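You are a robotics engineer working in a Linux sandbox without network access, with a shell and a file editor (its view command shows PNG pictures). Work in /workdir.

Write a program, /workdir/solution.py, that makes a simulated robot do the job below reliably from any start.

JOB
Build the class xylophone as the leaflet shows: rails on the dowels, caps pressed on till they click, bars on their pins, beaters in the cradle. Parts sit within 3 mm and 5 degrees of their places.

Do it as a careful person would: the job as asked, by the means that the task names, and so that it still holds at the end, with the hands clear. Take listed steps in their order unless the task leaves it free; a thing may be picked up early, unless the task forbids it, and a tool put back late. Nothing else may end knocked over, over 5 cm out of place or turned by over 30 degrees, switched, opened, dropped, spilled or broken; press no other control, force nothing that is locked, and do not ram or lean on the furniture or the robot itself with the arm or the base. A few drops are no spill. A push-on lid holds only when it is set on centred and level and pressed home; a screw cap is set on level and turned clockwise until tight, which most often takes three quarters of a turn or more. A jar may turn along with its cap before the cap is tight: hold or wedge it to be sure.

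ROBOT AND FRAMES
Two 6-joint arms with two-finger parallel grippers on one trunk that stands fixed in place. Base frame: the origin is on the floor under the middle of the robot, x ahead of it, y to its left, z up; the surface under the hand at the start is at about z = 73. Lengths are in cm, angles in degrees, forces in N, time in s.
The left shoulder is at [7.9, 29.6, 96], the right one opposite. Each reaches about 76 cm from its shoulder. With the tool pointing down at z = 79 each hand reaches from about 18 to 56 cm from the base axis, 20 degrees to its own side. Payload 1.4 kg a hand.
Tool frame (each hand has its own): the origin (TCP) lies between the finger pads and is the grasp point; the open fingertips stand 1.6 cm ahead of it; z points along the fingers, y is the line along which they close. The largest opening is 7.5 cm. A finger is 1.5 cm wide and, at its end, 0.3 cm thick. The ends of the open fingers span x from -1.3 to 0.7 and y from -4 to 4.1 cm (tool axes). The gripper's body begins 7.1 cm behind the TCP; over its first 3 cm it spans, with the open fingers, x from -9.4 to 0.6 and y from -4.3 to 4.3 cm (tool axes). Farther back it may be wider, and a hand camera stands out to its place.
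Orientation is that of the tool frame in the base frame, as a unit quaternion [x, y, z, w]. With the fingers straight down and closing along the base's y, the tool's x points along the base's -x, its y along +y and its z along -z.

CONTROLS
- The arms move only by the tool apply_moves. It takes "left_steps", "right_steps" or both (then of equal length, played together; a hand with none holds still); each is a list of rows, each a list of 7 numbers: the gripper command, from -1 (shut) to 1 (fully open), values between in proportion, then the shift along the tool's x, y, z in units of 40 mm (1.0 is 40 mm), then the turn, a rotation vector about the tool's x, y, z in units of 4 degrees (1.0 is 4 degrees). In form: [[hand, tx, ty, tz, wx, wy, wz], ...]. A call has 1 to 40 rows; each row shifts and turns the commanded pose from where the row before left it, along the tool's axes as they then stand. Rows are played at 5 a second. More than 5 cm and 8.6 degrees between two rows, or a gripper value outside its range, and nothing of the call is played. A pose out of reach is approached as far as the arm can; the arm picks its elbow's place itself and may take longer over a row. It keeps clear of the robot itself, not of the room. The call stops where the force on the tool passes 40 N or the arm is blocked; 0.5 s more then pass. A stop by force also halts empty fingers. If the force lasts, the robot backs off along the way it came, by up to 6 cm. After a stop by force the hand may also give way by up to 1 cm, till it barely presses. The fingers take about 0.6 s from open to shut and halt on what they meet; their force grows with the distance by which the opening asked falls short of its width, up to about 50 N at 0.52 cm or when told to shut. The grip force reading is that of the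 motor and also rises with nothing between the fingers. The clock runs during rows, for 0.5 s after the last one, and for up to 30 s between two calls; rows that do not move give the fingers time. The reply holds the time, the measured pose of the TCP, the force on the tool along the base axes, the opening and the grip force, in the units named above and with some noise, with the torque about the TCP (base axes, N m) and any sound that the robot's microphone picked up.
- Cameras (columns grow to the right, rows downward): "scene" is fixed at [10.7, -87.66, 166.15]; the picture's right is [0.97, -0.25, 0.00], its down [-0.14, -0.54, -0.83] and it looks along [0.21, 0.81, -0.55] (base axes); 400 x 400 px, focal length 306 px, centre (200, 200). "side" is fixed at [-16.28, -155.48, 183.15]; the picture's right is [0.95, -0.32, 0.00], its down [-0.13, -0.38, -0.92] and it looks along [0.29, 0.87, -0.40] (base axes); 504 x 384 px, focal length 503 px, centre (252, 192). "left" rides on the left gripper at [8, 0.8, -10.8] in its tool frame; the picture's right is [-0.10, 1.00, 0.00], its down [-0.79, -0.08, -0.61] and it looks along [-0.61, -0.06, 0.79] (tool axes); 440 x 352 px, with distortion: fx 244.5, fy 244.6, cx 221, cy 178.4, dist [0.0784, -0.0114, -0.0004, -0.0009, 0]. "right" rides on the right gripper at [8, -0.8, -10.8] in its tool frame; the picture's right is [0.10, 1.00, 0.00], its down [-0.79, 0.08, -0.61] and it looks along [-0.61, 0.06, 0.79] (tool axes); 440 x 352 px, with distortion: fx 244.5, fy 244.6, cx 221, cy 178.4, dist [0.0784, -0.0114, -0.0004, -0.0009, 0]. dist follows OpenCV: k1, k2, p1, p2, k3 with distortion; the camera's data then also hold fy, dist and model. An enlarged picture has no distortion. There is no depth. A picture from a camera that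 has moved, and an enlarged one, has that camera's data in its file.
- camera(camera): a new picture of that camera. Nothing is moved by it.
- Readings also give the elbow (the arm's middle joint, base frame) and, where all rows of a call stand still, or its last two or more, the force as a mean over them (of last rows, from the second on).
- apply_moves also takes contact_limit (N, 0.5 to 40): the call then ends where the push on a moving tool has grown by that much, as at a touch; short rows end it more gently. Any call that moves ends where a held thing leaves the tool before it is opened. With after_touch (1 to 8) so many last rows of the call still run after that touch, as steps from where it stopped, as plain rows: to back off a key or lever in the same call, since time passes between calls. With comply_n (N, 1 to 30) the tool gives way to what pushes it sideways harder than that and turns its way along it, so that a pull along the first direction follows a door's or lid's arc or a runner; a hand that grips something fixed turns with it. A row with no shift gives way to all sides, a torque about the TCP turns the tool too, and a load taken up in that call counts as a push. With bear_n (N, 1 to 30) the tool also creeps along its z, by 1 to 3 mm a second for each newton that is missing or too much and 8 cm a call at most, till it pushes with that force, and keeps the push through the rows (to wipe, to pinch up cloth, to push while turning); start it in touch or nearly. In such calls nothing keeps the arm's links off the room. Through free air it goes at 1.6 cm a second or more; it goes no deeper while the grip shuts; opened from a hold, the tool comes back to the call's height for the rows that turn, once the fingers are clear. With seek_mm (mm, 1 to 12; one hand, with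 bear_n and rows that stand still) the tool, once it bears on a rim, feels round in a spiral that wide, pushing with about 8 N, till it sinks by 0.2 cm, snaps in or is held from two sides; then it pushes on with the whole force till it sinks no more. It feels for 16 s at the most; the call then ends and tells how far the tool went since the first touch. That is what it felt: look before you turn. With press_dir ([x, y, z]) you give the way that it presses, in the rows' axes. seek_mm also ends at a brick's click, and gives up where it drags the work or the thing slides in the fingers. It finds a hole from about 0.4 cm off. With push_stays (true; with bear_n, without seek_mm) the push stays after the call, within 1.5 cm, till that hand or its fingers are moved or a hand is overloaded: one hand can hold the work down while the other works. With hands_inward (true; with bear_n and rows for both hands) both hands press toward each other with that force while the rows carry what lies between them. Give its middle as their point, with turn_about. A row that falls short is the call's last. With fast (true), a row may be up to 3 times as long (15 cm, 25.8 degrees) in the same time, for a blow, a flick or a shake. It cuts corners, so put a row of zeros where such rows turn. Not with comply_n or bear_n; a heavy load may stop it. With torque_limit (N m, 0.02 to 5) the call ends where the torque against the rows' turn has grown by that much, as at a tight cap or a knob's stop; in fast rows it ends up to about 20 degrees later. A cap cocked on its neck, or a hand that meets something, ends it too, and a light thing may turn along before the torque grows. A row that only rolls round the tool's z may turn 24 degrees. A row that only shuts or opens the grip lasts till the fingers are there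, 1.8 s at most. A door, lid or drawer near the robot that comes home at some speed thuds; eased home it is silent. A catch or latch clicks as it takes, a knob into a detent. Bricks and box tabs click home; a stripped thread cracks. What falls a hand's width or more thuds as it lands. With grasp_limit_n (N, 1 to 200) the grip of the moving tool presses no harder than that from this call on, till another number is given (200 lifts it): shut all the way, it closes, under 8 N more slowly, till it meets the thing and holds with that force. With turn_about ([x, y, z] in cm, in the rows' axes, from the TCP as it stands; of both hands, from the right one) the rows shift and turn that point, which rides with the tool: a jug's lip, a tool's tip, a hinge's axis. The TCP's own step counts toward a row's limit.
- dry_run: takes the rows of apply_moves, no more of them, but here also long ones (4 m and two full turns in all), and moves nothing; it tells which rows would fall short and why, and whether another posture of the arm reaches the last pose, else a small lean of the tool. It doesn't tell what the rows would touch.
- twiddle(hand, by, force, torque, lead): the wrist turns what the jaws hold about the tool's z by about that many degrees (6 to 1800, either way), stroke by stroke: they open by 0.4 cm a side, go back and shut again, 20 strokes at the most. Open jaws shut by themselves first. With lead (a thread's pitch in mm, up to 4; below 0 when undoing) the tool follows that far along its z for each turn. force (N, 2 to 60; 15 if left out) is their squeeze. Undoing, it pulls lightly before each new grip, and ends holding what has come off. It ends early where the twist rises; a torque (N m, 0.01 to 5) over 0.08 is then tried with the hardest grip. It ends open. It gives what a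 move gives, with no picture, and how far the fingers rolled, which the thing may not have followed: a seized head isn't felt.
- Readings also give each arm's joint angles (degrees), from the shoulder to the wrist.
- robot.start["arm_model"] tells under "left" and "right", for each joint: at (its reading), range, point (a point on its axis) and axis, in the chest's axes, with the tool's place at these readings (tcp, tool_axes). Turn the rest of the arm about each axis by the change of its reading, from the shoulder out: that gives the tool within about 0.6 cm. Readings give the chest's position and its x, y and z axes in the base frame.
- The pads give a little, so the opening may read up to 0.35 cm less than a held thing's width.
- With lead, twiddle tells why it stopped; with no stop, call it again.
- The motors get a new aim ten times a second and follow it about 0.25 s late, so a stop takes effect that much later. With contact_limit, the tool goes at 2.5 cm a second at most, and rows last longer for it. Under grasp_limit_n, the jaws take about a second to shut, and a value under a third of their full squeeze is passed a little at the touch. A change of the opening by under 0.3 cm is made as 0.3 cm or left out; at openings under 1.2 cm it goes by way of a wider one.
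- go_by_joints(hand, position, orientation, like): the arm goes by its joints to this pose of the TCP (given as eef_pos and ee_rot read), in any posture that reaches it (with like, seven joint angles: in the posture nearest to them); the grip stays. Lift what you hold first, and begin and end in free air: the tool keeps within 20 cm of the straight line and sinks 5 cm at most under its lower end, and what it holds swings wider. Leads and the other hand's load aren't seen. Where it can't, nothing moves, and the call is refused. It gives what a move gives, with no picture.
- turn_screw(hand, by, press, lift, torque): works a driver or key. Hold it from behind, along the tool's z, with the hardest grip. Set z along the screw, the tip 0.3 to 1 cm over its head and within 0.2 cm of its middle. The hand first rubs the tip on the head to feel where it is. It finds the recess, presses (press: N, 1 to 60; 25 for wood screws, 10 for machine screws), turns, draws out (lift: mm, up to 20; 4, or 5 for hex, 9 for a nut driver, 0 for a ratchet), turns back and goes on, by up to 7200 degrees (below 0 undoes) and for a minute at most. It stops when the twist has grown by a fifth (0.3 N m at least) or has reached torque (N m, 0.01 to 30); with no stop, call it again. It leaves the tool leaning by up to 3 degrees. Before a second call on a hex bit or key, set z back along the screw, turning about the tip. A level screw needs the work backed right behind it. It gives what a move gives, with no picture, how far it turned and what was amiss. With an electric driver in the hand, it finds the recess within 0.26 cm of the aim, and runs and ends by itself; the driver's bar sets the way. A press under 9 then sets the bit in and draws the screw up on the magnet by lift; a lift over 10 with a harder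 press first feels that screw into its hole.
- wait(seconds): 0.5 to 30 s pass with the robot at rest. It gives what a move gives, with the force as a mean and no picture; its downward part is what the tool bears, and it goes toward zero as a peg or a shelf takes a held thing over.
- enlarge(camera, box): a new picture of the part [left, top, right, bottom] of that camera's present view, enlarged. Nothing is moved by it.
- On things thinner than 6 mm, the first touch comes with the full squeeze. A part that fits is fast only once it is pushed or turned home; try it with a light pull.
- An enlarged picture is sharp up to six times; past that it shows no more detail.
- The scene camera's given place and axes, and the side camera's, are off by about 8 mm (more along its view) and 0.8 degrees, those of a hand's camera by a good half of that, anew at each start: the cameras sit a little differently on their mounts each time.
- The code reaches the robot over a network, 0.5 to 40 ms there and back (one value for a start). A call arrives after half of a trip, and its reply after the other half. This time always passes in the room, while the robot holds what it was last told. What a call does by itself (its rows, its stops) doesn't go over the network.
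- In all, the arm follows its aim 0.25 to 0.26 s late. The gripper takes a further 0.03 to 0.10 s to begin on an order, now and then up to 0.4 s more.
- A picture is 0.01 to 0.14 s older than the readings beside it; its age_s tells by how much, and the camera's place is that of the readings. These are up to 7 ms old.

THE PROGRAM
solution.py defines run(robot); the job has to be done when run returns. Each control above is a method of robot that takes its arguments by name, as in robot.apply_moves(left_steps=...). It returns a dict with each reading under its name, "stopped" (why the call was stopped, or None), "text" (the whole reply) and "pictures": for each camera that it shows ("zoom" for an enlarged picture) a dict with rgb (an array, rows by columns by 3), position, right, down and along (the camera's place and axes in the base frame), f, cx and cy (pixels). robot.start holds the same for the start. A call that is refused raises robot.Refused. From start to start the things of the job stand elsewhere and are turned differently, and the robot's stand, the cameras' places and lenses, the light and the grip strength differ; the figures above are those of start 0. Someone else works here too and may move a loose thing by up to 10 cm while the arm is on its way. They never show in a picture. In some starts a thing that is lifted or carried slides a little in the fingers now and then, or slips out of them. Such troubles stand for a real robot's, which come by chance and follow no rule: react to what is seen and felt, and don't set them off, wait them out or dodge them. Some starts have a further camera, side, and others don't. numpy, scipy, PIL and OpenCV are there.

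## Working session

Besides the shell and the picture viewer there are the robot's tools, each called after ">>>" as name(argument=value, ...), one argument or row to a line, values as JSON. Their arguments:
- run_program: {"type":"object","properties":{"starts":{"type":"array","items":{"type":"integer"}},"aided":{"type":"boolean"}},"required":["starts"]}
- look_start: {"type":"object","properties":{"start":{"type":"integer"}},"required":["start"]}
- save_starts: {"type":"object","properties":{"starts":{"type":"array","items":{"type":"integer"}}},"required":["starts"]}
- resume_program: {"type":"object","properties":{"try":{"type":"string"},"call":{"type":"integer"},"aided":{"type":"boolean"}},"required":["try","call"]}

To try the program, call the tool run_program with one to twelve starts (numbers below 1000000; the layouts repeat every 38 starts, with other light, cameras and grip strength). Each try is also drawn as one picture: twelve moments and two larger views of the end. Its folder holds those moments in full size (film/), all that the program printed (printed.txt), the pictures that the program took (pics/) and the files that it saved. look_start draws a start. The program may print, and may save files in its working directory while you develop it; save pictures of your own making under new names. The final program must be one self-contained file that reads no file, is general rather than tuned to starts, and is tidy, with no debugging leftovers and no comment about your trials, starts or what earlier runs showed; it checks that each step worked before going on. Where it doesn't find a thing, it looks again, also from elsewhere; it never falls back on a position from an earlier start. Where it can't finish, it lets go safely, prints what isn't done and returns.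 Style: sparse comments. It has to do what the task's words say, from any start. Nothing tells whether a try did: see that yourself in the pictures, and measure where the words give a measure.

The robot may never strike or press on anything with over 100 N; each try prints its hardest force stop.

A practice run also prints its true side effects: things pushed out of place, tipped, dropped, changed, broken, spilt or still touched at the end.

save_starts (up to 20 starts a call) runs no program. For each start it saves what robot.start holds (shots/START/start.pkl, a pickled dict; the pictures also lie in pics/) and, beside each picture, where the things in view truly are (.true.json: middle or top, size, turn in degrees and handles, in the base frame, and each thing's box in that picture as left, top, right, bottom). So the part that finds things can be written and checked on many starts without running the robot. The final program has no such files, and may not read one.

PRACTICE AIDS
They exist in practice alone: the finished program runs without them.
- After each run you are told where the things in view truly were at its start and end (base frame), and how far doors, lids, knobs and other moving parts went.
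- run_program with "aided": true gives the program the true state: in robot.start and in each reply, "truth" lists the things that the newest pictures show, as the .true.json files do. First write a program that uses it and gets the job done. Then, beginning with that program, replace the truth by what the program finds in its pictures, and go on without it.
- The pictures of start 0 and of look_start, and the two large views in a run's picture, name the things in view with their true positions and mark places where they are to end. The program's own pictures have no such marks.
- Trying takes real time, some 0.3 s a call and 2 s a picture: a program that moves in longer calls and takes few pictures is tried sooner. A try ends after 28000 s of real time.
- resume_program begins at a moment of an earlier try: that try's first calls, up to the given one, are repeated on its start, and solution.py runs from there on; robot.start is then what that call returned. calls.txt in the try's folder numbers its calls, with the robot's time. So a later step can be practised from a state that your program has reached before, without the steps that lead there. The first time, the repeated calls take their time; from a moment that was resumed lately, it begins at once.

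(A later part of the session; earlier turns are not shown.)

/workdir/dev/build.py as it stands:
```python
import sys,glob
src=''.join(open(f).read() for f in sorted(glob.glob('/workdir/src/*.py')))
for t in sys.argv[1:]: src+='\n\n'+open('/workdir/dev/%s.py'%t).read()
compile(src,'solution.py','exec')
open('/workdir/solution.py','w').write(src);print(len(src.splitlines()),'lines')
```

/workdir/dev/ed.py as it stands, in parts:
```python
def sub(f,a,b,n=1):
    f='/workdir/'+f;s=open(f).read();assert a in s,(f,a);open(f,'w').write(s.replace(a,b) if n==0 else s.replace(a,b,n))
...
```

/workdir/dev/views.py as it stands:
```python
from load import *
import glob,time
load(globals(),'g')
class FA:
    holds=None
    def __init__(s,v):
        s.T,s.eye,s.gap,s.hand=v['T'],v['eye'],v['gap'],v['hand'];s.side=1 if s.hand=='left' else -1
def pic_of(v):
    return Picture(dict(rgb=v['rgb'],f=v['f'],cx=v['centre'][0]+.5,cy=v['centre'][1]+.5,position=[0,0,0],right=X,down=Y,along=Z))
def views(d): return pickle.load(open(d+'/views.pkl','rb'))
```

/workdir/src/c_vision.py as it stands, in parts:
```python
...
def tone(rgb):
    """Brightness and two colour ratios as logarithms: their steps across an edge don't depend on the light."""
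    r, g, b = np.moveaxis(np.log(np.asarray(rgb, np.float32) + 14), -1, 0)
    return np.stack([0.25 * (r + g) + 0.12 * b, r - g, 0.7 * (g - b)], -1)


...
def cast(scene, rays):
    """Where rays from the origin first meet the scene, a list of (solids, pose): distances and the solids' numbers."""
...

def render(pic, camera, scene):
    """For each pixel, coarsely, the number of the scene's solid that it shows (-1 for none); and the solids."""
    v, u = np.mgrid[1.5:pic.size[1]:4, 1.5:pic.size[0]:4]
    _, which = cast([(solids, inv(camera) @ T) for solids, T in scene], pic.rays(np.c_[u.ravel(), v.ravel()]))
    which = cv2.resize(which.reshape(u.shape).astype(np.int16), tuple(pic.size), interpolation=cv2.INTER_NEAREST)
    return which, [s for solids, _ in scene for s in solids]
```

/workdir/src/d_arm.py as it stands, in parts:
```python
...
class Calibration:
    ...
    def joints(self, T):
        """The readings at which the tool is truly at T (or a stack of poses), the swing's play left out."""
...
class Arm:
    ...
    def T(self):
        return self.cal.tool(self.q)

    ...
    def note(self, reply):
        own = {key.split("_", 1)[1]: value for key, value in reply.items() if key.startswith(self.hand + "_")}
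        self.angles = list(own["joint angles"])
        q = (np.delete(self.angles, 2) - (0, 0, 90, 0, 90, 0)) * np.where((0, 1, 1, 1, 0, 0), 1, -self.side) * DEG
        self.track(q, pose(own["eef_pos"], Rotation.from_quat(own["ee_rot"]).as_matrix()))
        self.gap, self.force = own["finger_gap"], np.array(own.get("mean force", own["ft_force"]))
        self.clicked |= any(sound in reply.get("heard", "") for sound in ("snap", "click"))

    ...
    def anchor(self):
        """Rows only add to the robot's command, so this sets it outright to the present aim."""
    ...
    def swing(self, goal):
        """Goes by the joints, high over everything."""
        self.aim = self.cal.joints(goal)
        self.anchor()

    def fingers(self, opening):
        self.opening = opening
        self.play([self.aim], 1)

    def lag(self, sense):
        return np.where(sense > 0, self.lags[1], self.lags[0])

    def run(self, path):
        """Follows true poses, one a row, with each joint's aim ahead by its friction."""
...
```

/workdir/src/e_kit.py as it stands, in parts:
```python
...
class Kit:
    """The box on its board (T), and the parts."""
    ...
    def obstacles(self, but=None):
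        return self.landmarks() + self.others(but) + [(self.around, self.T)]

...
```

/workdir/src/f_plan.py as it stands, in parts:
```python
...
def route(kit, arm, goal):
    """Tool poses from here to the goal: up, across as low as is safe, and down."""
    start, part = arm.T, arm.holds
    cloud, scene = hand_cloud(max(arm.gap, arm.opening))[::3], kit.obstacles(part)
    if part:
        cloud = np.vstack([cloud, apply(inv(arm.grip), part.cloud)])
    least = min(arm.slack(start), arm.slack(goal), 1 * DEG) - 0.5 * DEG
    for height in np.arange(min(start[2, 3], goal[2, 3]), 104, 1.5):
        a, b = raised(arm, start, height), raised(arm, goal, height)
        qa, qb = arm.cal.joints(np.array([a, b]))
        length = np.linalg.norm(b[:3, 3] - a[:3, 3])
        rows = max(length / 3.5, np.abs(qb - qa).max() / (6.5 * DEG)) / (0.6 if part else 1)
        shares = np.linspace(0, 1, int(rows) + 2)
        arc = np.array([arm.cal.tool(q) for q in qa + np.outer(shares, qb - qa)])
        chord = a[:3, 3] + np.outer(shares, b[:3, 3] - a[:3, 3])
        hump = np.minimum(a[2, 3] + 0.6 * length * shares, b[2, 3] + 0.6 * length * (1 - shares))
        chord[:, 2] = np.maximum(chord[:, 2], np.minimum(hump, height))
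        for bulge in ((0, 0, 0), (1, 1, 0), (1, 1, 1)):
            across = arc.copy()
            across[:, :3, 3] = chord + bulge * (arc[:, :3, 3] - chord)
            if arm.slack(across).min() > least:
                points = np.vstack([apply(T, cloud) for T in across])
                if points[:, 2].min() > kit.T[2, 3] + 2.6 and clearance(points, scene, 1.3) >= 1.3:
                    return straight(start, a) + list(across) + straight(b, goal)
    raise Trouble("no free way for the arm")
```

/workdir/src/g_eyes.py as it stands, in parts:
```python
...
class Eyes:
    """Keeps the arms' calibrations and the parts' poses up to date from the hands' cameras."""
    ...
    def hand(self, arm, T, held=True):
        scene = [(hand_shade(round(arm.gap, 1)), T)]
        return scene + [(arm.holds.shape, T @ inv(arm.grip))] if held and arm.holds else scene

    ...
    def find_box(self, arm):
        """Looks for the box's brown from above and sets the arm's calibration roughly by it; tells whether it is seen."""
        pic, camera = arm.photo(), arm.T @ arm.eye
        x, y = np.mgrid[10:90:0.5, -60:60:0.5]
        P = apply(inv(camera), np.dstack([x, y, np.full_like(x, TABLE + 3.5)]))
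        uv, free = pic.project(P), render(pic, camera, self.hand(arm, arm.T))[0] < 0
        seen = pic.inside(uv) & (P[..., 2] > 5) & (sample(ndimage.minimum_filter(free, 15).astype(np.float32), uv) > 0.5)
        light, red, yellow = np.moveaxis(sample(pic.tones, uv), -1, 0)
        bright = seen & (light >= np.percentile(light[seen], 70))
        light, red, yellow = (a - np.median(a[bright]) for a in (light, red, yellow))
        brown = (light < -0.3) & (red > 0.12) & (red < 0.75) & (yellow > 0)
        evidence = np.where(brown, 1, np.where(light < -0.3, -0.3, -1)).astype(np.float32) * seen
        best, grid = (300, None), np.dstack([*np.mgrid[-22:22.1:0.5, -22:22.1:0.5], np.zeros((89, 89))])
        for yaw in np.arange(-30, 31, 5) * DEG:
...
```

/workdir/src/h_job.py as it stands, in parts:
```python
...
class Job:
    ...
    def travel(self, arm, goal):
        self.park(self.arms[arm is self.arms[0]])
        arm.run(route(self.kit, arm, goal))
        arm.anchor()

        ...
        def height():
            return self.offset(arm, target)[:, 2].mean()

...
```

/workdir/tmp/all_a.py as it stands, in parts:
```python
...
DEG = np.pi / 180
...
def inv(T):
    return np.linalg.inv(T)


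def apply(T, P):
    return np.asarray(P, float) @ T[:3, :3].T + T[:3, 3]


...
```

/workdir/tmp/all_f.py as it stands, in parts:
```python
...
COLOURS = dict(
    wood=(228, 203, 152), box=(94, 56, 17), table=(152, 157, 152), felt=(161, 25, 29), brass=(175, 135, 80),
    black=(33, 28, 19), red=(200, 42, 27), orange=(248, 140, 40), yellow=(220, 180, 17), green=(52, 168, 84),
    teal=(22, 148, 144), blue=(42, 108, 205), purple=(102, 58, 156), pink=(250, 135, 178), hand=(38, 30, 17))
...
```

```bash
cd /workdir; python3 - <<'EOF'
import numpy as np
np.set_printoptions(precision=2,suppress=True,linewidth=200)
for s in (76,89,95):
    J=np.loadtxt(f'runs/021_start{s}/joints.txt')
    for r in J:
        if r[0] in (32,33,34,39,40,41,43,44): print(s,int(r[0]),int(r[1]),'q',np.degrees(r[16:22]),'aim-q',np.degrees(r[10:16]-r[16:22]),'moved',np.degrees(r[16:22]-r[4:10]))
EOF
ls runs/021_start89/pics | tail -8; cat runs/021_start89/pics/$(ls runs/021_start89/pics | tail -4 | head -1) | head -c 900
```

```text
76 32 -1 q [-36.56  -2.44  22.9   60.98   0.95   4.99] aim-q [-0.59 -0.41  0.39 -0.28 -0.04 -0.69] moved [-34.91 -36.7   40.78 -14.76   2.04   5.76]
76 33 -1 q [ -7.45  44.67 -36.91  69.22  -2.61  -6.37] aim-q [ 0.25  0.51 -0.4   0.35 -0.22 -0.33] moved [ 29.11  47.11 -59.81   8.24  -3.55 -11.36]
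76 34 -1 q [ -7.44  44.66 -36.88  69.37  -2.62  -6.37] aim-q [ 0.24  0.52 -0.43  0.2  -0.21 -0.33] moved [ 0.   -0.01  0.03  0.15 -0.01  0.  ]
76 39 -1 q [-37.06  -2.49  23.11  60.5    0.57   4.16] aim-q [-0.07 -0.32  0.18  0.13  0.27  0.4 ] moved [-10.12 -41.37  50.44 -14.75   1.73  14.34]
76 40 1 q [  6.18  40.41 -30.21  61.6    2.43   4.13] aim-q [-0.34  0.56 -0.34  0.7   0.22  0.49] moved [-37.92  42.2  -51.8    4.78   1.82   2.5 ]
76 41 1 q [  6.22  40.43 -30.32  61.68   2.49   4.2 ] aim-q [-0.38  0.53 -0.23  0.62  0.16  0.42] moved [ 0.04  0.02 -0.11  0.08  0.06  0.07]
76 43 1 q [ 25.72  45.96 -39.38  80.53   0.48  23.08] aim-q [ 0.22  0.93 -1.12  0.86 -0.26  0.38] moved [19.54  5.5  -9.05 18.87 -1.99 18.87]
76 44 1 q [ 25.68  45.95 -39.39  80.53   0.48  23.12] aim-q [ 0.26  0.94 -1.11  0.86 -0.26  0.34] moved [-0.04 -0.01 -0.01 -0.    0.    0.04]
89 32 -1 q [-38.31  -4.37  24.35  60.02   0.79   0.03] aim-q [-0.39 -0.62  0.43 -0.34  0.13  0.2 ] moved [-22.59 -41.24  47.19 -16.49   1.54  18.13]
89 33 -1 q [-19.74  52.39 -51.5   74.9   -5.   -21.2 ] aim-q [ 0.29  0.88 -0.72  0.52 -0.34 -0.56] moved [ 18.57  56.76 -75.85  14.88  -5.78 -21.23]
89 34 -1 q [-19.72  52.38 -51.5   74.91  -4.98 -21.19] aim-q [ 0.27  0.89 -0.72  0.52 -0.35 -0.56] moved [ 0.02 -0.01 -0.    0.01  0.01  0.01]
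89 39 -1 q [-38.06  -4.08  24.03  60.19   0.39  -0.66] aim-q [ 0.37 -0.86  0.72  0.28  0.44  0.62] moved [  2.21 -46.1   58.46 -12.75   4.13  25.62]
89 40 1 q [ -4.7   53.72 -54.7   76.37   1.98  -8.14] aim-q [-0.3   2.1  -2.54  1.95  0.21  0.6 ] moved [-51.72  54.61 -75.29  19.54  -1.03 -11.32]
89 41 1 q [ -4.73  54.88 -56.18  77.94   1.99  -8.09] aim-q [-0.27  0.94 -1.06  0.38  0.19  0.54] moved [-0.03  1.16 -1.48  1.57  0.01  0.06]
89 43 1 q [ 15.09  35.68 -22.3   73.2    2.32  11.  ] aim-q [ 0.37 -1.11  1.61 -0.34  0.44  0.52] moved [ 19.79 -19.22  33.89  -4.72   0.31  19.11]
89 44 1 q [ 15.14  35.53 -21.29  73.32   2.31  11.09] aim-q [ 0.32 -0.97  0.6  -0.46  0.45  0.44] moved [ 0.05 -0.14  1.01  0.12 -0.01  0.08]
95 32 -1 q [-39.44  10.66   8.59  60.1    3.19  -2.49] aim-q [-0.23 -0.87  0.71 -0.3   0.09  0.26] moved [-26.1  -30.3   39.74 -10.55   3.4   14.55]
95 33 -1 q [-18.33  51.43 -47.91  62.17  -5.56 -20.31] aim-q [ 0.31  0.17  0.41 -0.16 -0.34 -0.42] moved [ 21.11  40.77 -56.5    2.07  -8.76 -17.82]
95 34 -1 q [-18.34  51.42 -47.92  62.25  -5.62 -20.3 ] aim-q [ 0.31  0.18  0.43 -0.24 -0.28 -0.43] moved [-0.   -0.01 -0.02  0.08 -0.05  0.01]
95 39 -1 q [-39.2   10.09   9.36  60.09   3.1   -2.81] aim-q [-0.48 -0.38 -0.01  0.58  0.11  0.31] moved [ -3.21 -29.22  36.64   1.07   7.49  20.11]
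95 40 1 q [ -6.23  53.94 -50.79  69.81  -2.55  -6.64] aim-q [-0.25 -1.03  1.51 -1.99  0.39  0.38] moved [-32.42  47.79 -66.59   4.81  -0.07   8.47]
95 41 1 q [ -6.26  53.88 -51.49  69.24  -2.59  -6.63] aim-q [-0.23 -0.97  2.21 -1.41  0.42  0.37] moved [-0.03 -0.06 -0.69 -0.58 -0.04  0.01]
95 43 1 q [ 12.46  36.77 -21.7   67.74   2.83  10.2 ] aim-q [ 0.15 -0.31 -1.58  0.54  0.55  0.45] moved [ 18.69 -17.15  29.82  -1.44   5.39  16.84]
95 44 1 q [ 12.44  36.75 -22.61  67.9    2.79  10.24] aim-q [ 0.17 -0.29 -0.66  0.38  0.58  0.41] moved [-0.02 -0.02 -0.92  0.16 -0.03  0.04]
041_zoom.json
041_zoom.png
044_zoom.json
044_zoom.png
049_zoom.json
049_zoom.png
053_zoom.json
053_zoom.png
{"position": [44.72, 25.58, 102.15], "right": [0.0469, 0.9979, -0.0446], "down": [0.6312, 0.005, 0.7756], "along": [0.7742, -0.0646, -0.6297], "f": 252.3, "cx": 220.4, "cy": 177.4, "age_s": 0.066}
```

```bash
cd /workdir/dev; cat > e.py <<'EOF'
from ed import *
sub('src/d_arm.py','''        self.aim = self.cal.joints(goal)
        self.anchor()
''','''        self.aim = self.cal.joints(goal)
        self.settle()

    def settle(self):
        self.anchor()
        for _ in range(6):
            before = self.q
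            self.note(self.robot.wait(seconds=0.5))
            if np.abs(self.q - before).max() < 0.1 * DEG:
                return
''')
sub('src/h_job.py','''        arm.run(route(self.kit, arm, goal))
        arm.anchor()''','''        arm.run(route(self.kit, arm, goal))
        arm.settle()''')
sub('src/f_plan.py','''/ (0.6 if part else 1)
        shares = np.linspace(0, 1, int(rows) + 2)''','''/ (0.5 if part else 0.7)
        shares = 0.5 - 0.5 * np.cos(np.linspace(0, np.pi, int(rows) + 2))''')
sub('src/c_vision.py','''def render(pic, camera, scene):
    """For each pixel, coarsely, the number of the scene's solid that it shows (-1 for none); and the solids."""
    v, u = np.mgrid[1.5:pic.size[1]:4, 1.5:pic.size[0]:4]
    _, which = cast([(solids, inv(camera) @ T) for solids, T in scene], pic.rays(np.c_[u.ravel(), v.ravel()]))
    which = cv2.resize(which.reshape(u.shape).astype(np.int16), tuple(pic.size), interpolation=cv2.INTER_NEAREST)
    return which, [s for solids, _ in scene for s in solids]
''','''def render(pic, camera, scene):
    """For each pixel, coarsely, the name of the colour that the scene shows there and that surface's height."""
    v, u = np.mgrid[1.5:pic.size[1]:4, 1.5:pic.size[0]:4]
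    rays = pic.rays(np.c_[u.ravel(), v.ravel()])
    depth, which = cast([(solids, inv(camera) @ T) for solids, T in scene], rays)
    names = np.array([s.colour for solids, _ in scene for s in solids] + [""])[which]
    heights = apply(camera, rays * np.minimum(depth, 1e3)[:, None])[:, 2]
    rows, columns = np.minimum(np.indices(pic.size[::-1]) // 4, np.reshape(u.shape, (2, 1, 1)) - 1)
    return [a.reshape(u.shape)[rows, columns] for a in (names, heights)]


def colour_names(pic, expected):
    """The name of each pixel's colour, after taking off the cast that shows on the expected wood and table."""
    tones = cv2.GaussianBlur(pic.tones, (0, 0), 0.6)
    for name in ("wood", "table"):
        if (expected == name).mean() > 0.04:
            tones -= np.median(tones[expected == name], 0) - tone(COLOURS[name])
            break
    names = [name for name in COLOURS if name not in ("brass", "hand")]
    miss = tones[:, :, None] - tone([COLOURS[name] for name in names])
    return np.array(names)[((miss * (0.6, 1, 1)) ** 2).sum(-1).argmin(-1)]
''')
sub('src/g_eyes.py','self.hand(arm, arm.T))[0] < 0','self.hand(arm, arm.T))[0] != "hand"')
EOF
python3 e.py; cat > t32.py <<'EOF'
from views import *
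ims=[]
for d in sorted(glob.glob('/workdir/runs/021_*')):
  for v in [views(d)[i] for i in (0,2,4,6)]:
    kit=Kit();kit.T=v['kit'];e=Eyes(kit);a=FA(v);T=a.T;p=pic_of(v);t0=time.time()
    ex,h=render(p,T@a.eye,kit.obstacles()+e.hand(a,T));n=colour_names(p,ex)
    im=np.zeros_like(p.rgb)
    for k,c in COLOURS.items(): im[n==k]=c
    im[ex=='hand']=(0,0,90)
    ims.append(np.vstack([p.rgb,im]))
print(time.time()-t0)
cv2.imwrite('/workdir/tmp/m.png',cv2.resize(np.vstack([np.hstack(ims[i:i+4]) for i in (0,4,8)]),None,fx=.85,fy=.85,interpolation=cv2.INTER_AREA)[:,:,::-1])
EOF
timeout 100 python3 t32.py
```

```text
0.07778334617614746
```

View /workdir/tmp/m.png

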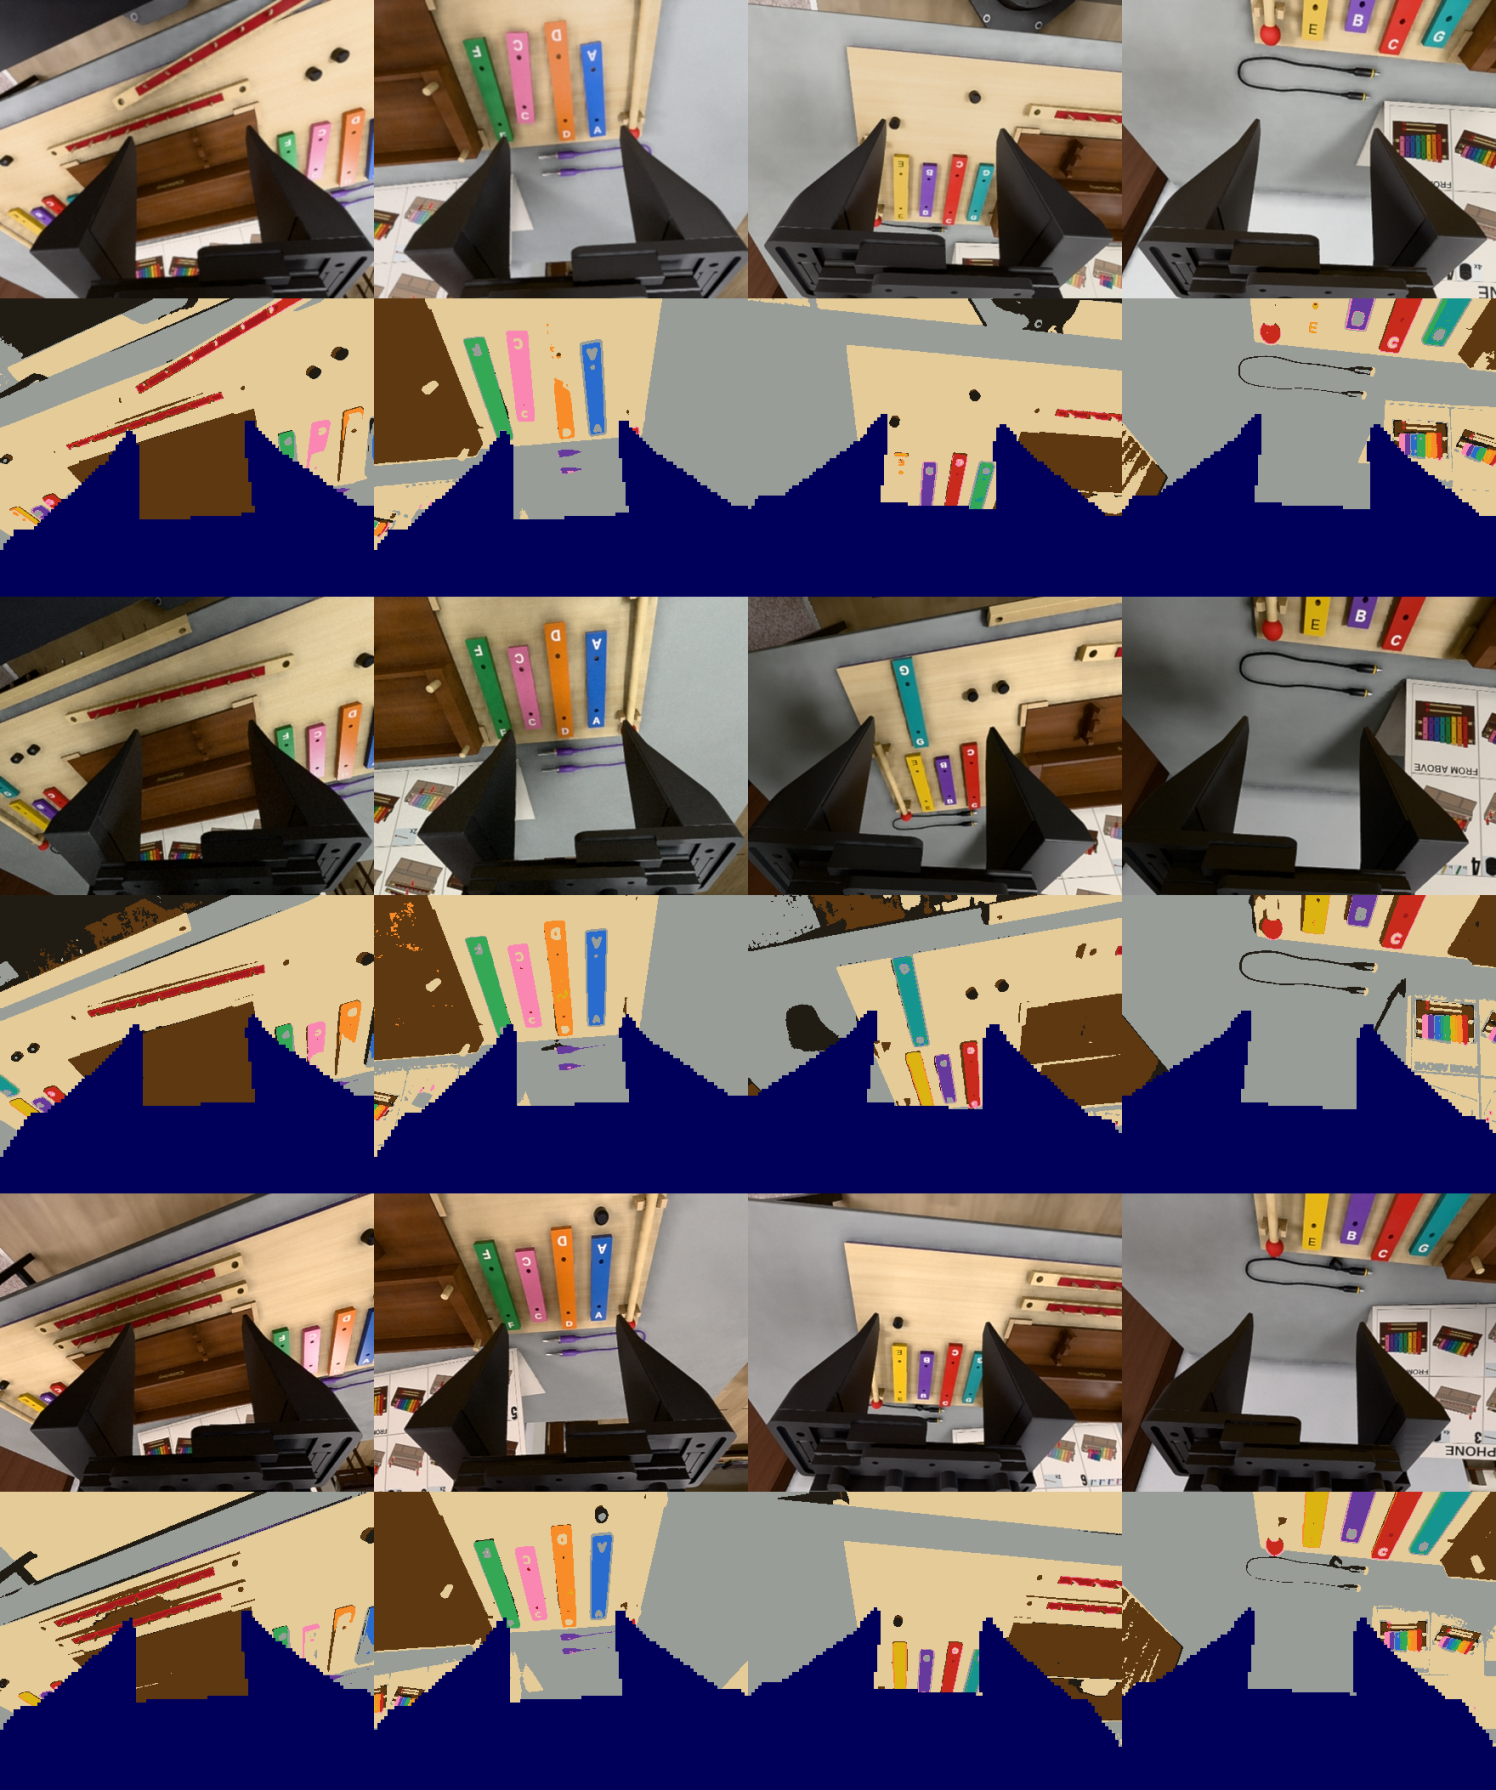

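```bash
cd /workdir; python3 dev/build.py dbg x6
```

```text
1362 lines
```

>>> run_program(
  starts=[100,103,104,105,106,84,97,113],
  aided=true,
)

```text
start 100: the program ran to its end; ended at 75 s after 65 calls; force stops 0; side effects: none; picture: runs/022_start100/film.png
truly, at the start (base frame, cm): pinned felt rail middle [30.3, 4.0, 75.7], turned -90.0 degrees; pinned felt rail middle [26.3, -7.4, 74.5], turned 88.0 degrees; red note bar middle [51.7, -21.6, 74.7], turned -90.0 degrees; orange note bar middle [35.8, 41.0, 74.7], turned -8.0 degrees; yellow note bar middle [51.7, -31.4, 74.7], turned -90.0 degrees; green note bar middle [51.7, 24.7, 74.7], turned -90.0 degrees; teal note bar middle [51.7, -16.7, 74.7], turned -90.0 degrees; blue note bar middle [51.7, 39.4, 74.7], turned -90.0 degrees; purple note bar middle [51.7, -26.5, 74.7], turned -90.0 degrees; pink note bar middle [58.5, 29.3, 74.7], turned -88.0 degrees; xylophone beater middle [49.9, 44.2, 76.1], turned 91.0 degrees; xylophone beater middle [49.9, -36.2, 76.1], turned 91.0 degrees; black dowel cap middle [42.7, 35.5, 75.0], turned -161.0 degrees; black dowel cap middle [47.0, 31.1, 75.0], turned 7.0 degrees; black dowel cap middle [35.2, -28.5, 75.0], turned -91.0 degrees; black dowel cap middle [33.9, -17.9, 75.0], turned 110.0 degrees
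truly, at the end (base frame, cm): pinned felt rail middle [30.3, 4.0, 75.7], turned -90.0 degrees; pinned felt rail middle [26.3, -7.4, 74.5], turned 88.0 degrees; red note bar middle [51.7, -21.6, 74.7], turned -90.0 degrees; orange note bar middle [35.8, 41.0, 74.7], turned -8.0 degrees; yellow note bar middle [51.7, -31.4, 74.7], turned -90.0 degrees; green note bar middle [51.7, 24.7, 74.7], turned -90.0 degrees; teal note bar middle [51.7, -16.7, 74.7], turned -90.0 degrees; blue note bar middle [51.7, 39.4, 74.7], turned -90.0 degrees; purple note bar middle [51.7, -26.5, 74.7], turned -90.0 degrees; pink note bar middle [58.5, 29.3, 74.7], turned -88.0 degrees; xylophone beater middle [49.9, 44.2, 76.1], turned 91.0 degrees; xylophone beater middle [49.9, -36.2, 76.1], turned 91.0 degrees; black dowel cap middle [42.7, 35.5, 75.0], turned -161.0 degrees; black dowel cap middle [47.0, 31.1, 75.0], turned 7.0 degrees; black dowel cap middle [35.2, -28.5, 75.0], turned -91.0 degrees; purple patch lead middle [66.1, 43.0, 73.3]
[47.5  4.5 74.2] t 75 real 51 0.79/125 0.83/100 0.79/122 0.80/142 0.79/119 0.84/141 0.75/58 0.60/30 0.79/65 0.64/20

start 103: the program ran to its end; ended at 74 s after 64 calls; force stops 0; side effects: none; picture: runs/022_start103/film.png
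truly, at the start (base frame, cm): pinned felt rail middle [35.3, -6.0, 75.7], turned -90.0 degrees; pinned felt rail middle [39.3, -6.0, 75.7], turned -90.0 degrees; red note bar middle [49.3, -32.3, 74.7], turned -90.0 degrees; orange note bar middle [56.7, 24.5, 74.7], turned -90.0 degrees; yellow note bar middle [56.7, -41.4, 74.7], turned -90.0 degrees; green note bar middle [56.7, 14.7, 74.7], turned -90.0 degrees; teal note bar middle [56.7, -26.7, 74.7], turned -90.0 degrees; blue note bar middle [38.3, 27.0, 74.7], turned -116.0 degrees; purple note bar middle [53.6, -37.0, 74.7], turned 85.0 degrees; pink note bar middle [56.7, 19.6, 74.7], turned -90.0 degrees; xylophone beater middle [54.9, 34.2, 76.1], turned 91.0 degrees; xylophone beater middle [54.8, -46.2, 76.1], turned 91.0 degrees; black dowel cap middle [46.9, 17.0, 75.0], turned -103.0 degrees; black dowel cap middle [45.4, -42.4, 75.0], turned 53.0 degrees; black dowel cap middle [33.9, -32.0, 75.0], turned 71.0 degrees; xylophone work board middle [49.6, -6.0, 74.8], turned -90.0 degrees
truly, at the end (base frame, cm): pinned felt rail middle [35.3, -6.0, 75.7], turned -90.0 degrees; pinned felt rail middle [39.3, -6.0, 75.7], turned -90.0 degrees; red note bar middle [49.3, -32.3, 74.7], turned -90.0 degrees; orange note bar middle [56.7, 24.5, 74.7], turned -90.0 degrees; yellow note bar middle [56.7, -41.4, 74.7], turned -90.0 degrees; green note bar middle [56.7, 14.7, 74.7], turned -90.0 degrees; teal note bar middle [56.7, -26.7, 74.7], turned -90.0 degrees; blue note bar middle [38.3, 27.0, 74.7], turned -116.0 degrees; purple note bar middle [53.6, -37.0, 74.7], turned 85.0 degrees; pink note bar middle [56.7, 19.6, 74.7], turned -90.0 degrees; xylophone beater middle [54.9, 34.2, 76.1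], turned 91.0 degrees; xylophone beater middle [54.8, -46.2, 76.1], turned 91.0 degrees; black dowel cap middle [46.9, 17.0, 75.0], turned -103.0 degrees; black dowel cap middle [70.0, 18.5, 73.8], turned 118.0 degrees; black dowel cap middle [45.4, -42.4, 75.0], turned 53.0 degrees; black dowel cap middle [33.9, -32.0, 75.0], turned 71.0 degrees
[52.5 -6.5 74.2] t 74 real 55 0.86/161 0.81/129 0.79/128 0.83/144 0.80/119 0.73/129 0.84/75 0.53/15 0.82/67 0.52/27

start 104: the program ran to its end; ended at 79 s after 65 calls; force stops 0; side effects: none; picture: runs/022_start104/film.png
truly, at the start (base frame, cm): pinned felt rail middle [24.7, -8.9, 75.7], turned 89.0 degrees; pinned felt rail middle [29.3, -16.0, 75.7], turned -90.0 degrees; red note bar middle [46.7, -41.6, 74.7], turned -90.0 degrees; orange note bar middle [29.5, 18.8, 74.7], turned -85.0 degrees; yellow note bar middle [46.7, -51.4, 74.7], turned -90.0 degrees; green note bar middle [46.7, 4.7, 74.7], turned -90.0 degrees; teal note bar middle [46.7, -36.7, 74.7], turned -90.0 degrees; blue note bar middle [48.9, 28.5, 73.5], turned -88.0 degrees; purple note bar middle [46.7, -46.5, 74.7], turned -90.0 degrees; pink note bar middle [46.7, 9.6, 74.7], turned -90.0 degrees; xylophone beater middle [44.9, 24.2, 76.1], turned 91.0 degrees; xylophone beater middle [44.8, -56.2, 76.1], turned 91.0 degrees; black dowel cap middle [29.4, 5.2, 75.0], turned -16.0 degrees; black dowel cap middle [55.8, 10.8, 75.0], turned 34.0 degrees; black dowel cap middle [36.1, -47.9, 75.0], turned 11.0 degrees; black dowel cap middle [29.4, -39.6, 75.0], turned -34.0 degrees
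truly, at the end (base frame, cm): pinned felt rail middle [24.7, -8.9, 75.7], turned 89.0 degrees; pinned felt rail middle [29.3, -16.0, 75.7], turned -90.0 degrees; red note bar middle [46.7, -41.6, 74.7], turned -90.0 degrees; orange note bar middle [29.5, 18.8, 74.7], turned -85.0 degrees; yellow note bar middle [46.7, -51.4, 74.7], turned -90.0 degrees; green note bar middle [46.7, 4.7, 74.7], turned -90.0 degrees; teal note bar middle [46.7, -36.7, 74.7], turned -90.0 degrees; blue note bar middle [48.9, 28.5, 73.5], turned -88.0 degrees; purple note bar middle [46.7, -46.5, 74.7], turned -90.0 degrees; pink note bar middle [46.7, 9.6, 74.7], turned -90.0 degrees; xylophone beater middle [44.9, 24.2, 76.1], turned 91.0 degrees; xylophone beater middle [44.8, -56.2, 76.1], turned 91.0 degrees; black dowel cap middle [55.8, 10.8, 75.0], turned 34.0 degrees; black dowel cap middle [36.1, -47.9, 75.0], turned 11.0 degrees; black dowel cap middle [29.4, -39.6, 75.0], turned -34.0 degrees; purple patch lead middle [61.1, 23.0, 73.3]
[ 43.5 -16.5  74.2] t 79 real 57 0.84/149 0.77/146 0.82/136 0.84/194 0.88/161 0.89/150 0.77/63 0.51/16 0.77/54 0.60/32

start 105: the program ran to its end; ended at 74 s after 64 calls; force stops 0; side effects: none; picture: runs/022_start105/film.png
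truly, at the start (base frame, cm): pinned felt rail middle [22.1, -29.0, 75.5], turned -97.0 degrees; pinned felt rail middle [29.3, -6.0, 75.7], turned -90.0 degrees; red note bar middle [46.7, -31.6, 74.7], turned -90.0 degrees; orange note bar middle [46.7, 24.5, 74.7], turned -90.0 degrees; yellow note bar middle [46.7, -41.4, 74.7], turned -90.0 degrees; green note bar middle [24.7, 20.3, 74.7], turned -14.0 degrees; teal note bar middle [46.7, -26.7, 74.7], turned -90.0 degrees; blue note bar middle [46.7, 29.4, 74.7], turned -90.0 degrees; purple note bar middle [46.7, -36.5, 74.7], turned -90.0 degrees; pink note bar middle [49.5, 15.7, 74.7], turned -81.0 degrees; xylophone beater middle [44.9, 34.2, 76.1], turned 91.0 degrees; xylophone beater middle [44.8, -46.2, 76.1], turned 91.0 degrees; black dowel cap middle [31.7, 28.4, 75.0], turned -9.0 degrees; black dowel cap middle [37.9, 16.0, 75.0], turned 132.0 degrees; black dowel cap middle [24.7, -9.3, 75.0], turned -12.0 degrees; black dowel cap middle [29.1, -37.0, 75.0], turned 36.0 degrees
truly, at the end (base frame, cm): pinned felt rail middle [22.1, -29.0, 75.5], turned -97.0 degrees; pinned felt rail middle [29.3, -6.0, 75.7], turned -90.0 degrees; red note bar middle [46.7, -31.6, 74.7], turned -90.0 degrees; orange note bar middle [46.7, 24.5, 74.7], turned -90.0 degrees; yellow note bar middle [46.7, -41.4, 74.7], turned -90.0 degrees; green note bar middle [24.7, 20.3, 74.7], turned -14.0 degrees; teal note bar middle [46.7, -26.7, 74.7], turned -90.0 degrees; blue note bar middle [46.7, 29.4, 74.7], turned -90.0 degrees; purple note bar middle [46.7, -36.5, 74.7], turned -90.0 degrees; pink note bar middle [49.5, 15.7, 74.7], turned -81.0 degrees; xylophone beater middle [44.9, 34.2, 76.1],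 turned 91.0 degrees; xylophone beater middle [44.8, -46.2, 76.1], turned 91.0 degrees; black dowel cap middle [31.7, 28.4, 75.0], turned -9.0 degrees; black dowel cap middle [37.9, 16.0, 75.0], turned 132.0 degrees; black dowel cap middle [24.7, -9.3, 75.0], turned -12.0 degrees; black dowel cap middle [29.1, -37.0, 75.0], turned 36.0 degrees
[42.  -5.5 74.2] t 74 real 50 0.80/128 0.79/123 0.80/128 0.74/125 0.73/100 0.91/152 0.74/48 0.79/24 0.80/60 0.57/26

start 106: the program ran to its end; ended at 77 s after 66 calls; force stops 0; side effects: none; picture: runs/022_start106/film.png
truly, at the start (base frame, cm): pinned felt rail middle [35.3, -11.0, 75.7], turned -90.0 degrees; pinned felt rail middle [39.3, -11.0, 75.7], turned -90.0 degrees; red note bar middle [56.7, -36.6, 74.7], turned -90.0 degrees; orange note bar middle [37.4, 17.8, 74.7], turned -54.0 degrees; yellow note bar middle [56.7, -46.4, 74.7], turned -90.0 degrees; green note bar middle [56.7, 9.7, 74.7], turned -90.0 degrees; teal note bar middle [37.8, -37.5, 74.7], turned 149.0 degrees; blue note bar middle [56.7, 24.4, 74.7], turned -90.0 degrees; purple note bar middle [56.7, -41.5, 74.7], turned -90.0 degrees; pink note bar middle [56.7, 14.6, 74.7], turned -90.0 degrees; xylophone beater middle [54.9, 29.2, 76.1], turned 90.0 degrees; xylophone beater middle [54.8, -51.2, 76.1], turned 90.0 degrees; black dowel cap middle [65.8, 21.5, 75.0], turned 64.0 degrees; black dowel cap middle [39.8, -47.1, 75.0], turned -111.0 degrees; black dowel cap middle [58.7, -55.0, 73.8], turned -117.0 degrees; xylophone work board middle [49.6, -11.0, 74.8], turned -90.0 degrees
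truly, at the end (base frame, cm): pinned felt rail middle [35.3, -11.0, 75.7], turned -90.0 degrees; pinned felt rail middle [39.3, -11.0, 75.7], turned -90.0 degrees; red note bar middle [56.7, -36.6, 74.7], turned -90.0 degrees; orange note bar middle [37.4, 17.8, 74.7], turned -54.0 degrees; yellow note bar middle [56.7, -46.4, 74.7], turned -90.0 degrees; green note bar middle [56.7, 9.7, 74.7], turned -90.0 degrees; teal note bar middle [37.8, -37.5, 74.7], turned 149.0 degrees; blue note bar middle [56.7, 24.4, 74.7], turned -90.0 degrees; purple note bar middle [56.7, -41.5, 74.7], turned -90.0 degrees; pink note bar middle [56.7, 14.6, 74.7], turned -90.0 degrees; xylophone beater middle [54.9, 29.2, 76.1], turned 90.0 degrees; xylophone beater middle [54.8, -51.2, 76.1], turned 90.0 degrees; black dowel cap middle [65.8, 21.5, 75.0], turned 64.0 degrees; black dowel cap middle [39.8, -47.1, 75.0], turned -111.0 degrees; black dowel cap middle [58.7, -55.0, 73.8], turned -117.0 degrees; purple patch lead middle [71.1, 28.0, 73.3]
[ 51.  -12.   74.2] t 77 real 51 0.84/144 0.76/116 0.80/138 0.90/208 0.84/113 0.68/113 0.82/76 0.66/21 0.83/71 0.65/35

start 84: the program ran to its end; ended at 75 s after 64 calls; force stops 0; side effects: none; picture: runs/022_start84/film.png
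truly, at the start (base frame, cm): pinned felt rail middle [25.3, -1.0, 75.7], turned -90.0 degrees; pinned felt rail middle [29.3, -1.0, 75.7], turned -90.0 degrees; red note bar middle [46.7, -26.6, 74.7], turned -90.0 degrees; orange note bar middle [46.7, 29.5, 74.7], turned -90.0 degrees; yellow note bar middle [46.7, -36.4, 74.7], turned -90.0 degrees; green note bar middle [46.7, 19.7, 74.7], turned -90.0 degrees; teal note bar middle [46.7, -21.7, 74.7], turned -90.0 degrees; blue note bar middle [46.7, 34.4, 74.7], turned -90.0 degrees; purple note bar middle [46.7, -31.5, 74.7], turned -90.0 degrees; pink note bar middle [29.0, 23.1, 74.7], turned -30.0 degrees; xylophone beater middle [44.9, 39.2, 76.1], turned 91.0 degrees; xylophone beater middle [44.9, -41.2, 76.1], turned 91.0 degrees; black dowel cap middle [30.3, 35.2, 75.0], turned 80.0 degrees; black dowel cap middle [21.5, 6.4, 73.8], turned 99.0 degrees; black dowel cap middle [28.8, -27.0, 75.0], turned 66.0 degrees; xylophone work board middle [39.6, -1.0, 74.8], turned -90.0 degrees
truly, at the end (base frame, cm): pinned felt rail middle [25.3, -1.0, 75.7], turned -90.0 degrees; pinned felt rail middle [29.3, -1.0, 75.7], turned -90.0 degrees; red note bar middle [46.7, -26.6, 74.7], turned -90.0 degrees; orange note bar middle [46.7, 29.5, 74.7], turned -90.0 degrees; yellow note bar middle [46.7, -36.4, 74.7], turned -90.0 degrees; green note bar middle [46.7, 19.7, 74.7], turned -90.0 degrees; teal note bar middle [46.7, -21.7, 74.7], turned -90.0 degrees; blue note bar middle [46.7, 34.4, 74.7], turned -90.0 degrees; purple note bar middle [46.7, -31.5, 74.7], turned -90.0 degrees; pink note bar middle [29.0, 23.1, 74.7], turned -30.0 degrees; xylophone beater middle [44.9, 39.2, 76.1],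 turned 91.0 degrees; xylophone beater middle [44.9, -41.2, 76.1], turned 91.0 degrees; black dowel cap middle [30.3, 35.2, 75.0], turned 80.0 degrees; black dowel cap middle [28.8, -27.0, 75.0], turned 66.0 degrees; purple patch lead middle [61.1, 38.0, 73.3]; purple jack plug middle [59.0, 27.2, 73.6], turned -180.0 degrees
[43.  -2.  74.2] t 75 real 57 0.84/139 0.78/126 0.88/138 0.81/138 0.87/91 0.85/141 0.74/45 0.72/27 0.77/47 0.58/27

start 97: the program ran to its end; ended at 79 s after 64 calls; force stops 0; side effects: none; picture: runs/022_start97/film.png
truly, at the start (base frame, cm): pinned felt rail middle [25.3, -16.0, 75.7], turned -90.0 degrees; pinned felt rail middle [29.3, -16.0, 75.7], turned -90.0 degrees; red note bar middle [46.7, -41.6, 74.7], turned -90.0 degrees; orange note bar middle [46.7, 14.5, 74.7], turned -90.0 degrees; yellow note bar middle [50.2, -45.7, 74.7], turned 89.0 degrees; green note bar middle [46.7, 4.7, 74.7], turned -90.0 degrees; teal note bar middle [46.7, -36.7, 74.7], turned -90.0 degrees; blue note bar middle [43.8, 19.2, 74.7], turned -98.0 degrees; purple note bar middle [26.9, -46.6, 74.7], turned 41.0 degrees; pink note bar middle [31.2, 20.5, 74.7], turned 5.0 degrees; xylophone beater middle [44.9, 24.2, 76.1], turned 90.0 degrees; xylophone beater middle [44.8, -56.2, 76.1], turned 90.0 degrees; black dowel cap middle [26.3, 14.4, 75.0], turned -156.0 degrees; black dowel cap middle [22.1, -6.8, 73.8], turned 126.0 degrees; black dowel cap middle [39.9, -45.6, 75.0], turned 125.0 degrees; black dowel cap middle [52.6, -59.9, 73.8], turned -85.0 degrees
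truly, at the end (base frame, cm): pinned felt rail middle [25.3, -16.0, 75.7], turned -90.0 degrees; pinned felt rail middle [29.3, -16.0, 75.7], turned -90.0 degrees; red note bar middle [46.7, -41.6, 74.7], turned -90.0 degrees; orange note bar middle [46.7, 14.5, 74.7], turned -90.0 degrees; yellow note bar middle [50.2, -45.7, 74.7], turned 89.0 degrees; green note bar middle [46.7, 4.7, 74.7], turned -90.0 degrees; teal note bar middle [46.7, -36.7, 74.7], turned -90.0 degrees; blue note bar middle [43.8, 19.2, 74.7], turned -98.0 degrees; purple note bar middle [26.9, -46.6, 74.7], turned 41.0 degrees; pink note bar middle [31.2, 20.5, 74.7], turned 5.0 degrees; xylophone beater middle [44.9, 24.2, 76.1], turned 90.0 degrees; xylophone beater middle [44.8, -56.2, 76.1], turned 90.0 degrees; black dowel cap middle [26.3, 14.4, 75.0], turned -156.0 degrees; black dowel cap middle [22.1, -6.8, 73.8], turned 126.0 degrees; black dowel cap middle [39.9, -45.6, 75.0], turned 125.0 degrees; black dowel cap middle [52.6, -59.9, 73.8], turned -85.0 degrees
[ 43.5 -14.   74.2] t 79 real 55 0.89/131 0.82/104 0.94/138 0.83/170 0.82/126 0.86/138 0.77/64 0.71/19 0.80/60 0.64/27

start 113: the program ran to its end; ended at 79 s after 65 calls; force stops 0; side effects: none; picture: runs/022_start113/film.png
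truly, at the start (base frame, cm): pinned felt rail middle [35.3, 4.0, 75.7], turned -90.0 degrees; pinned felt rail middle [39.3, 4.0, 75.7], turned -90.0 degrees; red note bar middle [56.7, -21.6, 74.7], turned -90.0 degrees; orange note bar middle [56.7, 34.5, 74.7], turned -90.0 degrees; yellow note bar middle [56.7, -31.4, 74.7], turned -90.0 degrees; green note bar middle [56.7, 24.7, 74.7], turned -90.0 degrees; teal note bar middle [36.0, -25.9, 74.7], turned 134.0 degrees; blue note bar middle [56.7, 39.4, 74.7], turned -90.0 degrees; purple note bar middle [56.7, -26.5, 74.7], turned -90.0 degrees; pink note bar middle [56.7, 29.6, 74.7], turned -90.0 degrees; xylophone beater middle [54.9, 44.2, 76.1], turned 91.0 degrees; xylophone beater middle [54.8, -36.2, 76.1], turned 91.0 degrees; black dowel cap middle [48.3, 48.4, 73.8], turned -164.0 degrees; black dowel cap middle [44.9, -20.2, 75.0], turned -159.0 degrees; black dowel cap middle [52.1, -16.4, 75.0], turned 177.0 degrees; xylophone work board middle [49.6, 4.0, 74.8], turned -90.0 degrees
truly, at the end (base frame, cm): pinned felt rail middle [35.3, 4.0, 75.7], turned -90.0 degrees; pinned felt rail middle [39.3, 4.0, 75.7], turned -90.0 degrees; red note bar middle [56.7, -21.6, 74.7], turned -90.0 degrees; orange note bar middle [56.7, 34.5, 74.7], turned -90.0 degrees; yellow note bar middle [56.7, -31.4, 74.7], turned -90.0 degrees; green note bar middle [56.7, 24.7, 74.7], turned -90.0 degrees; teal note bar middle [36.0, -25.9, 74.7], turned 134.0 degrees; blue note bar middle [56.7, 39.4, 74.7], turned -90.0 degrees; purple note bar middle [56.7, -26.5, 74.7], turned -90.0 degrees; pink note bar middle [56.7, 29.6, 74.7], turned -90.0 degrees; xylophone beater middle [54.9, 44.2, 76.1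], turned 91.0 degrees; xylophone beater middle [54.8, -36.2, 76.1], turned 91.0 degrees; black dowel cap middle [48.3, 48.4, 73.8], turned -164.0 degrees; black dowel cap middle [52.1, -16.4, 75.0], turned 177.0 degrees; purple patch lead middle [71.1, 43.0, 73.3]; purple jack plug middle [69.0, 32.2, 73.6], turned -180.0 degrees
[53.   3.5 74.2] t 79 real 59 0.87/149 0.88/120 0.84/137 0.83/167 0.76/136 0.80/141 0.80/67 0.56/29 0.81/67 0.56/32
```

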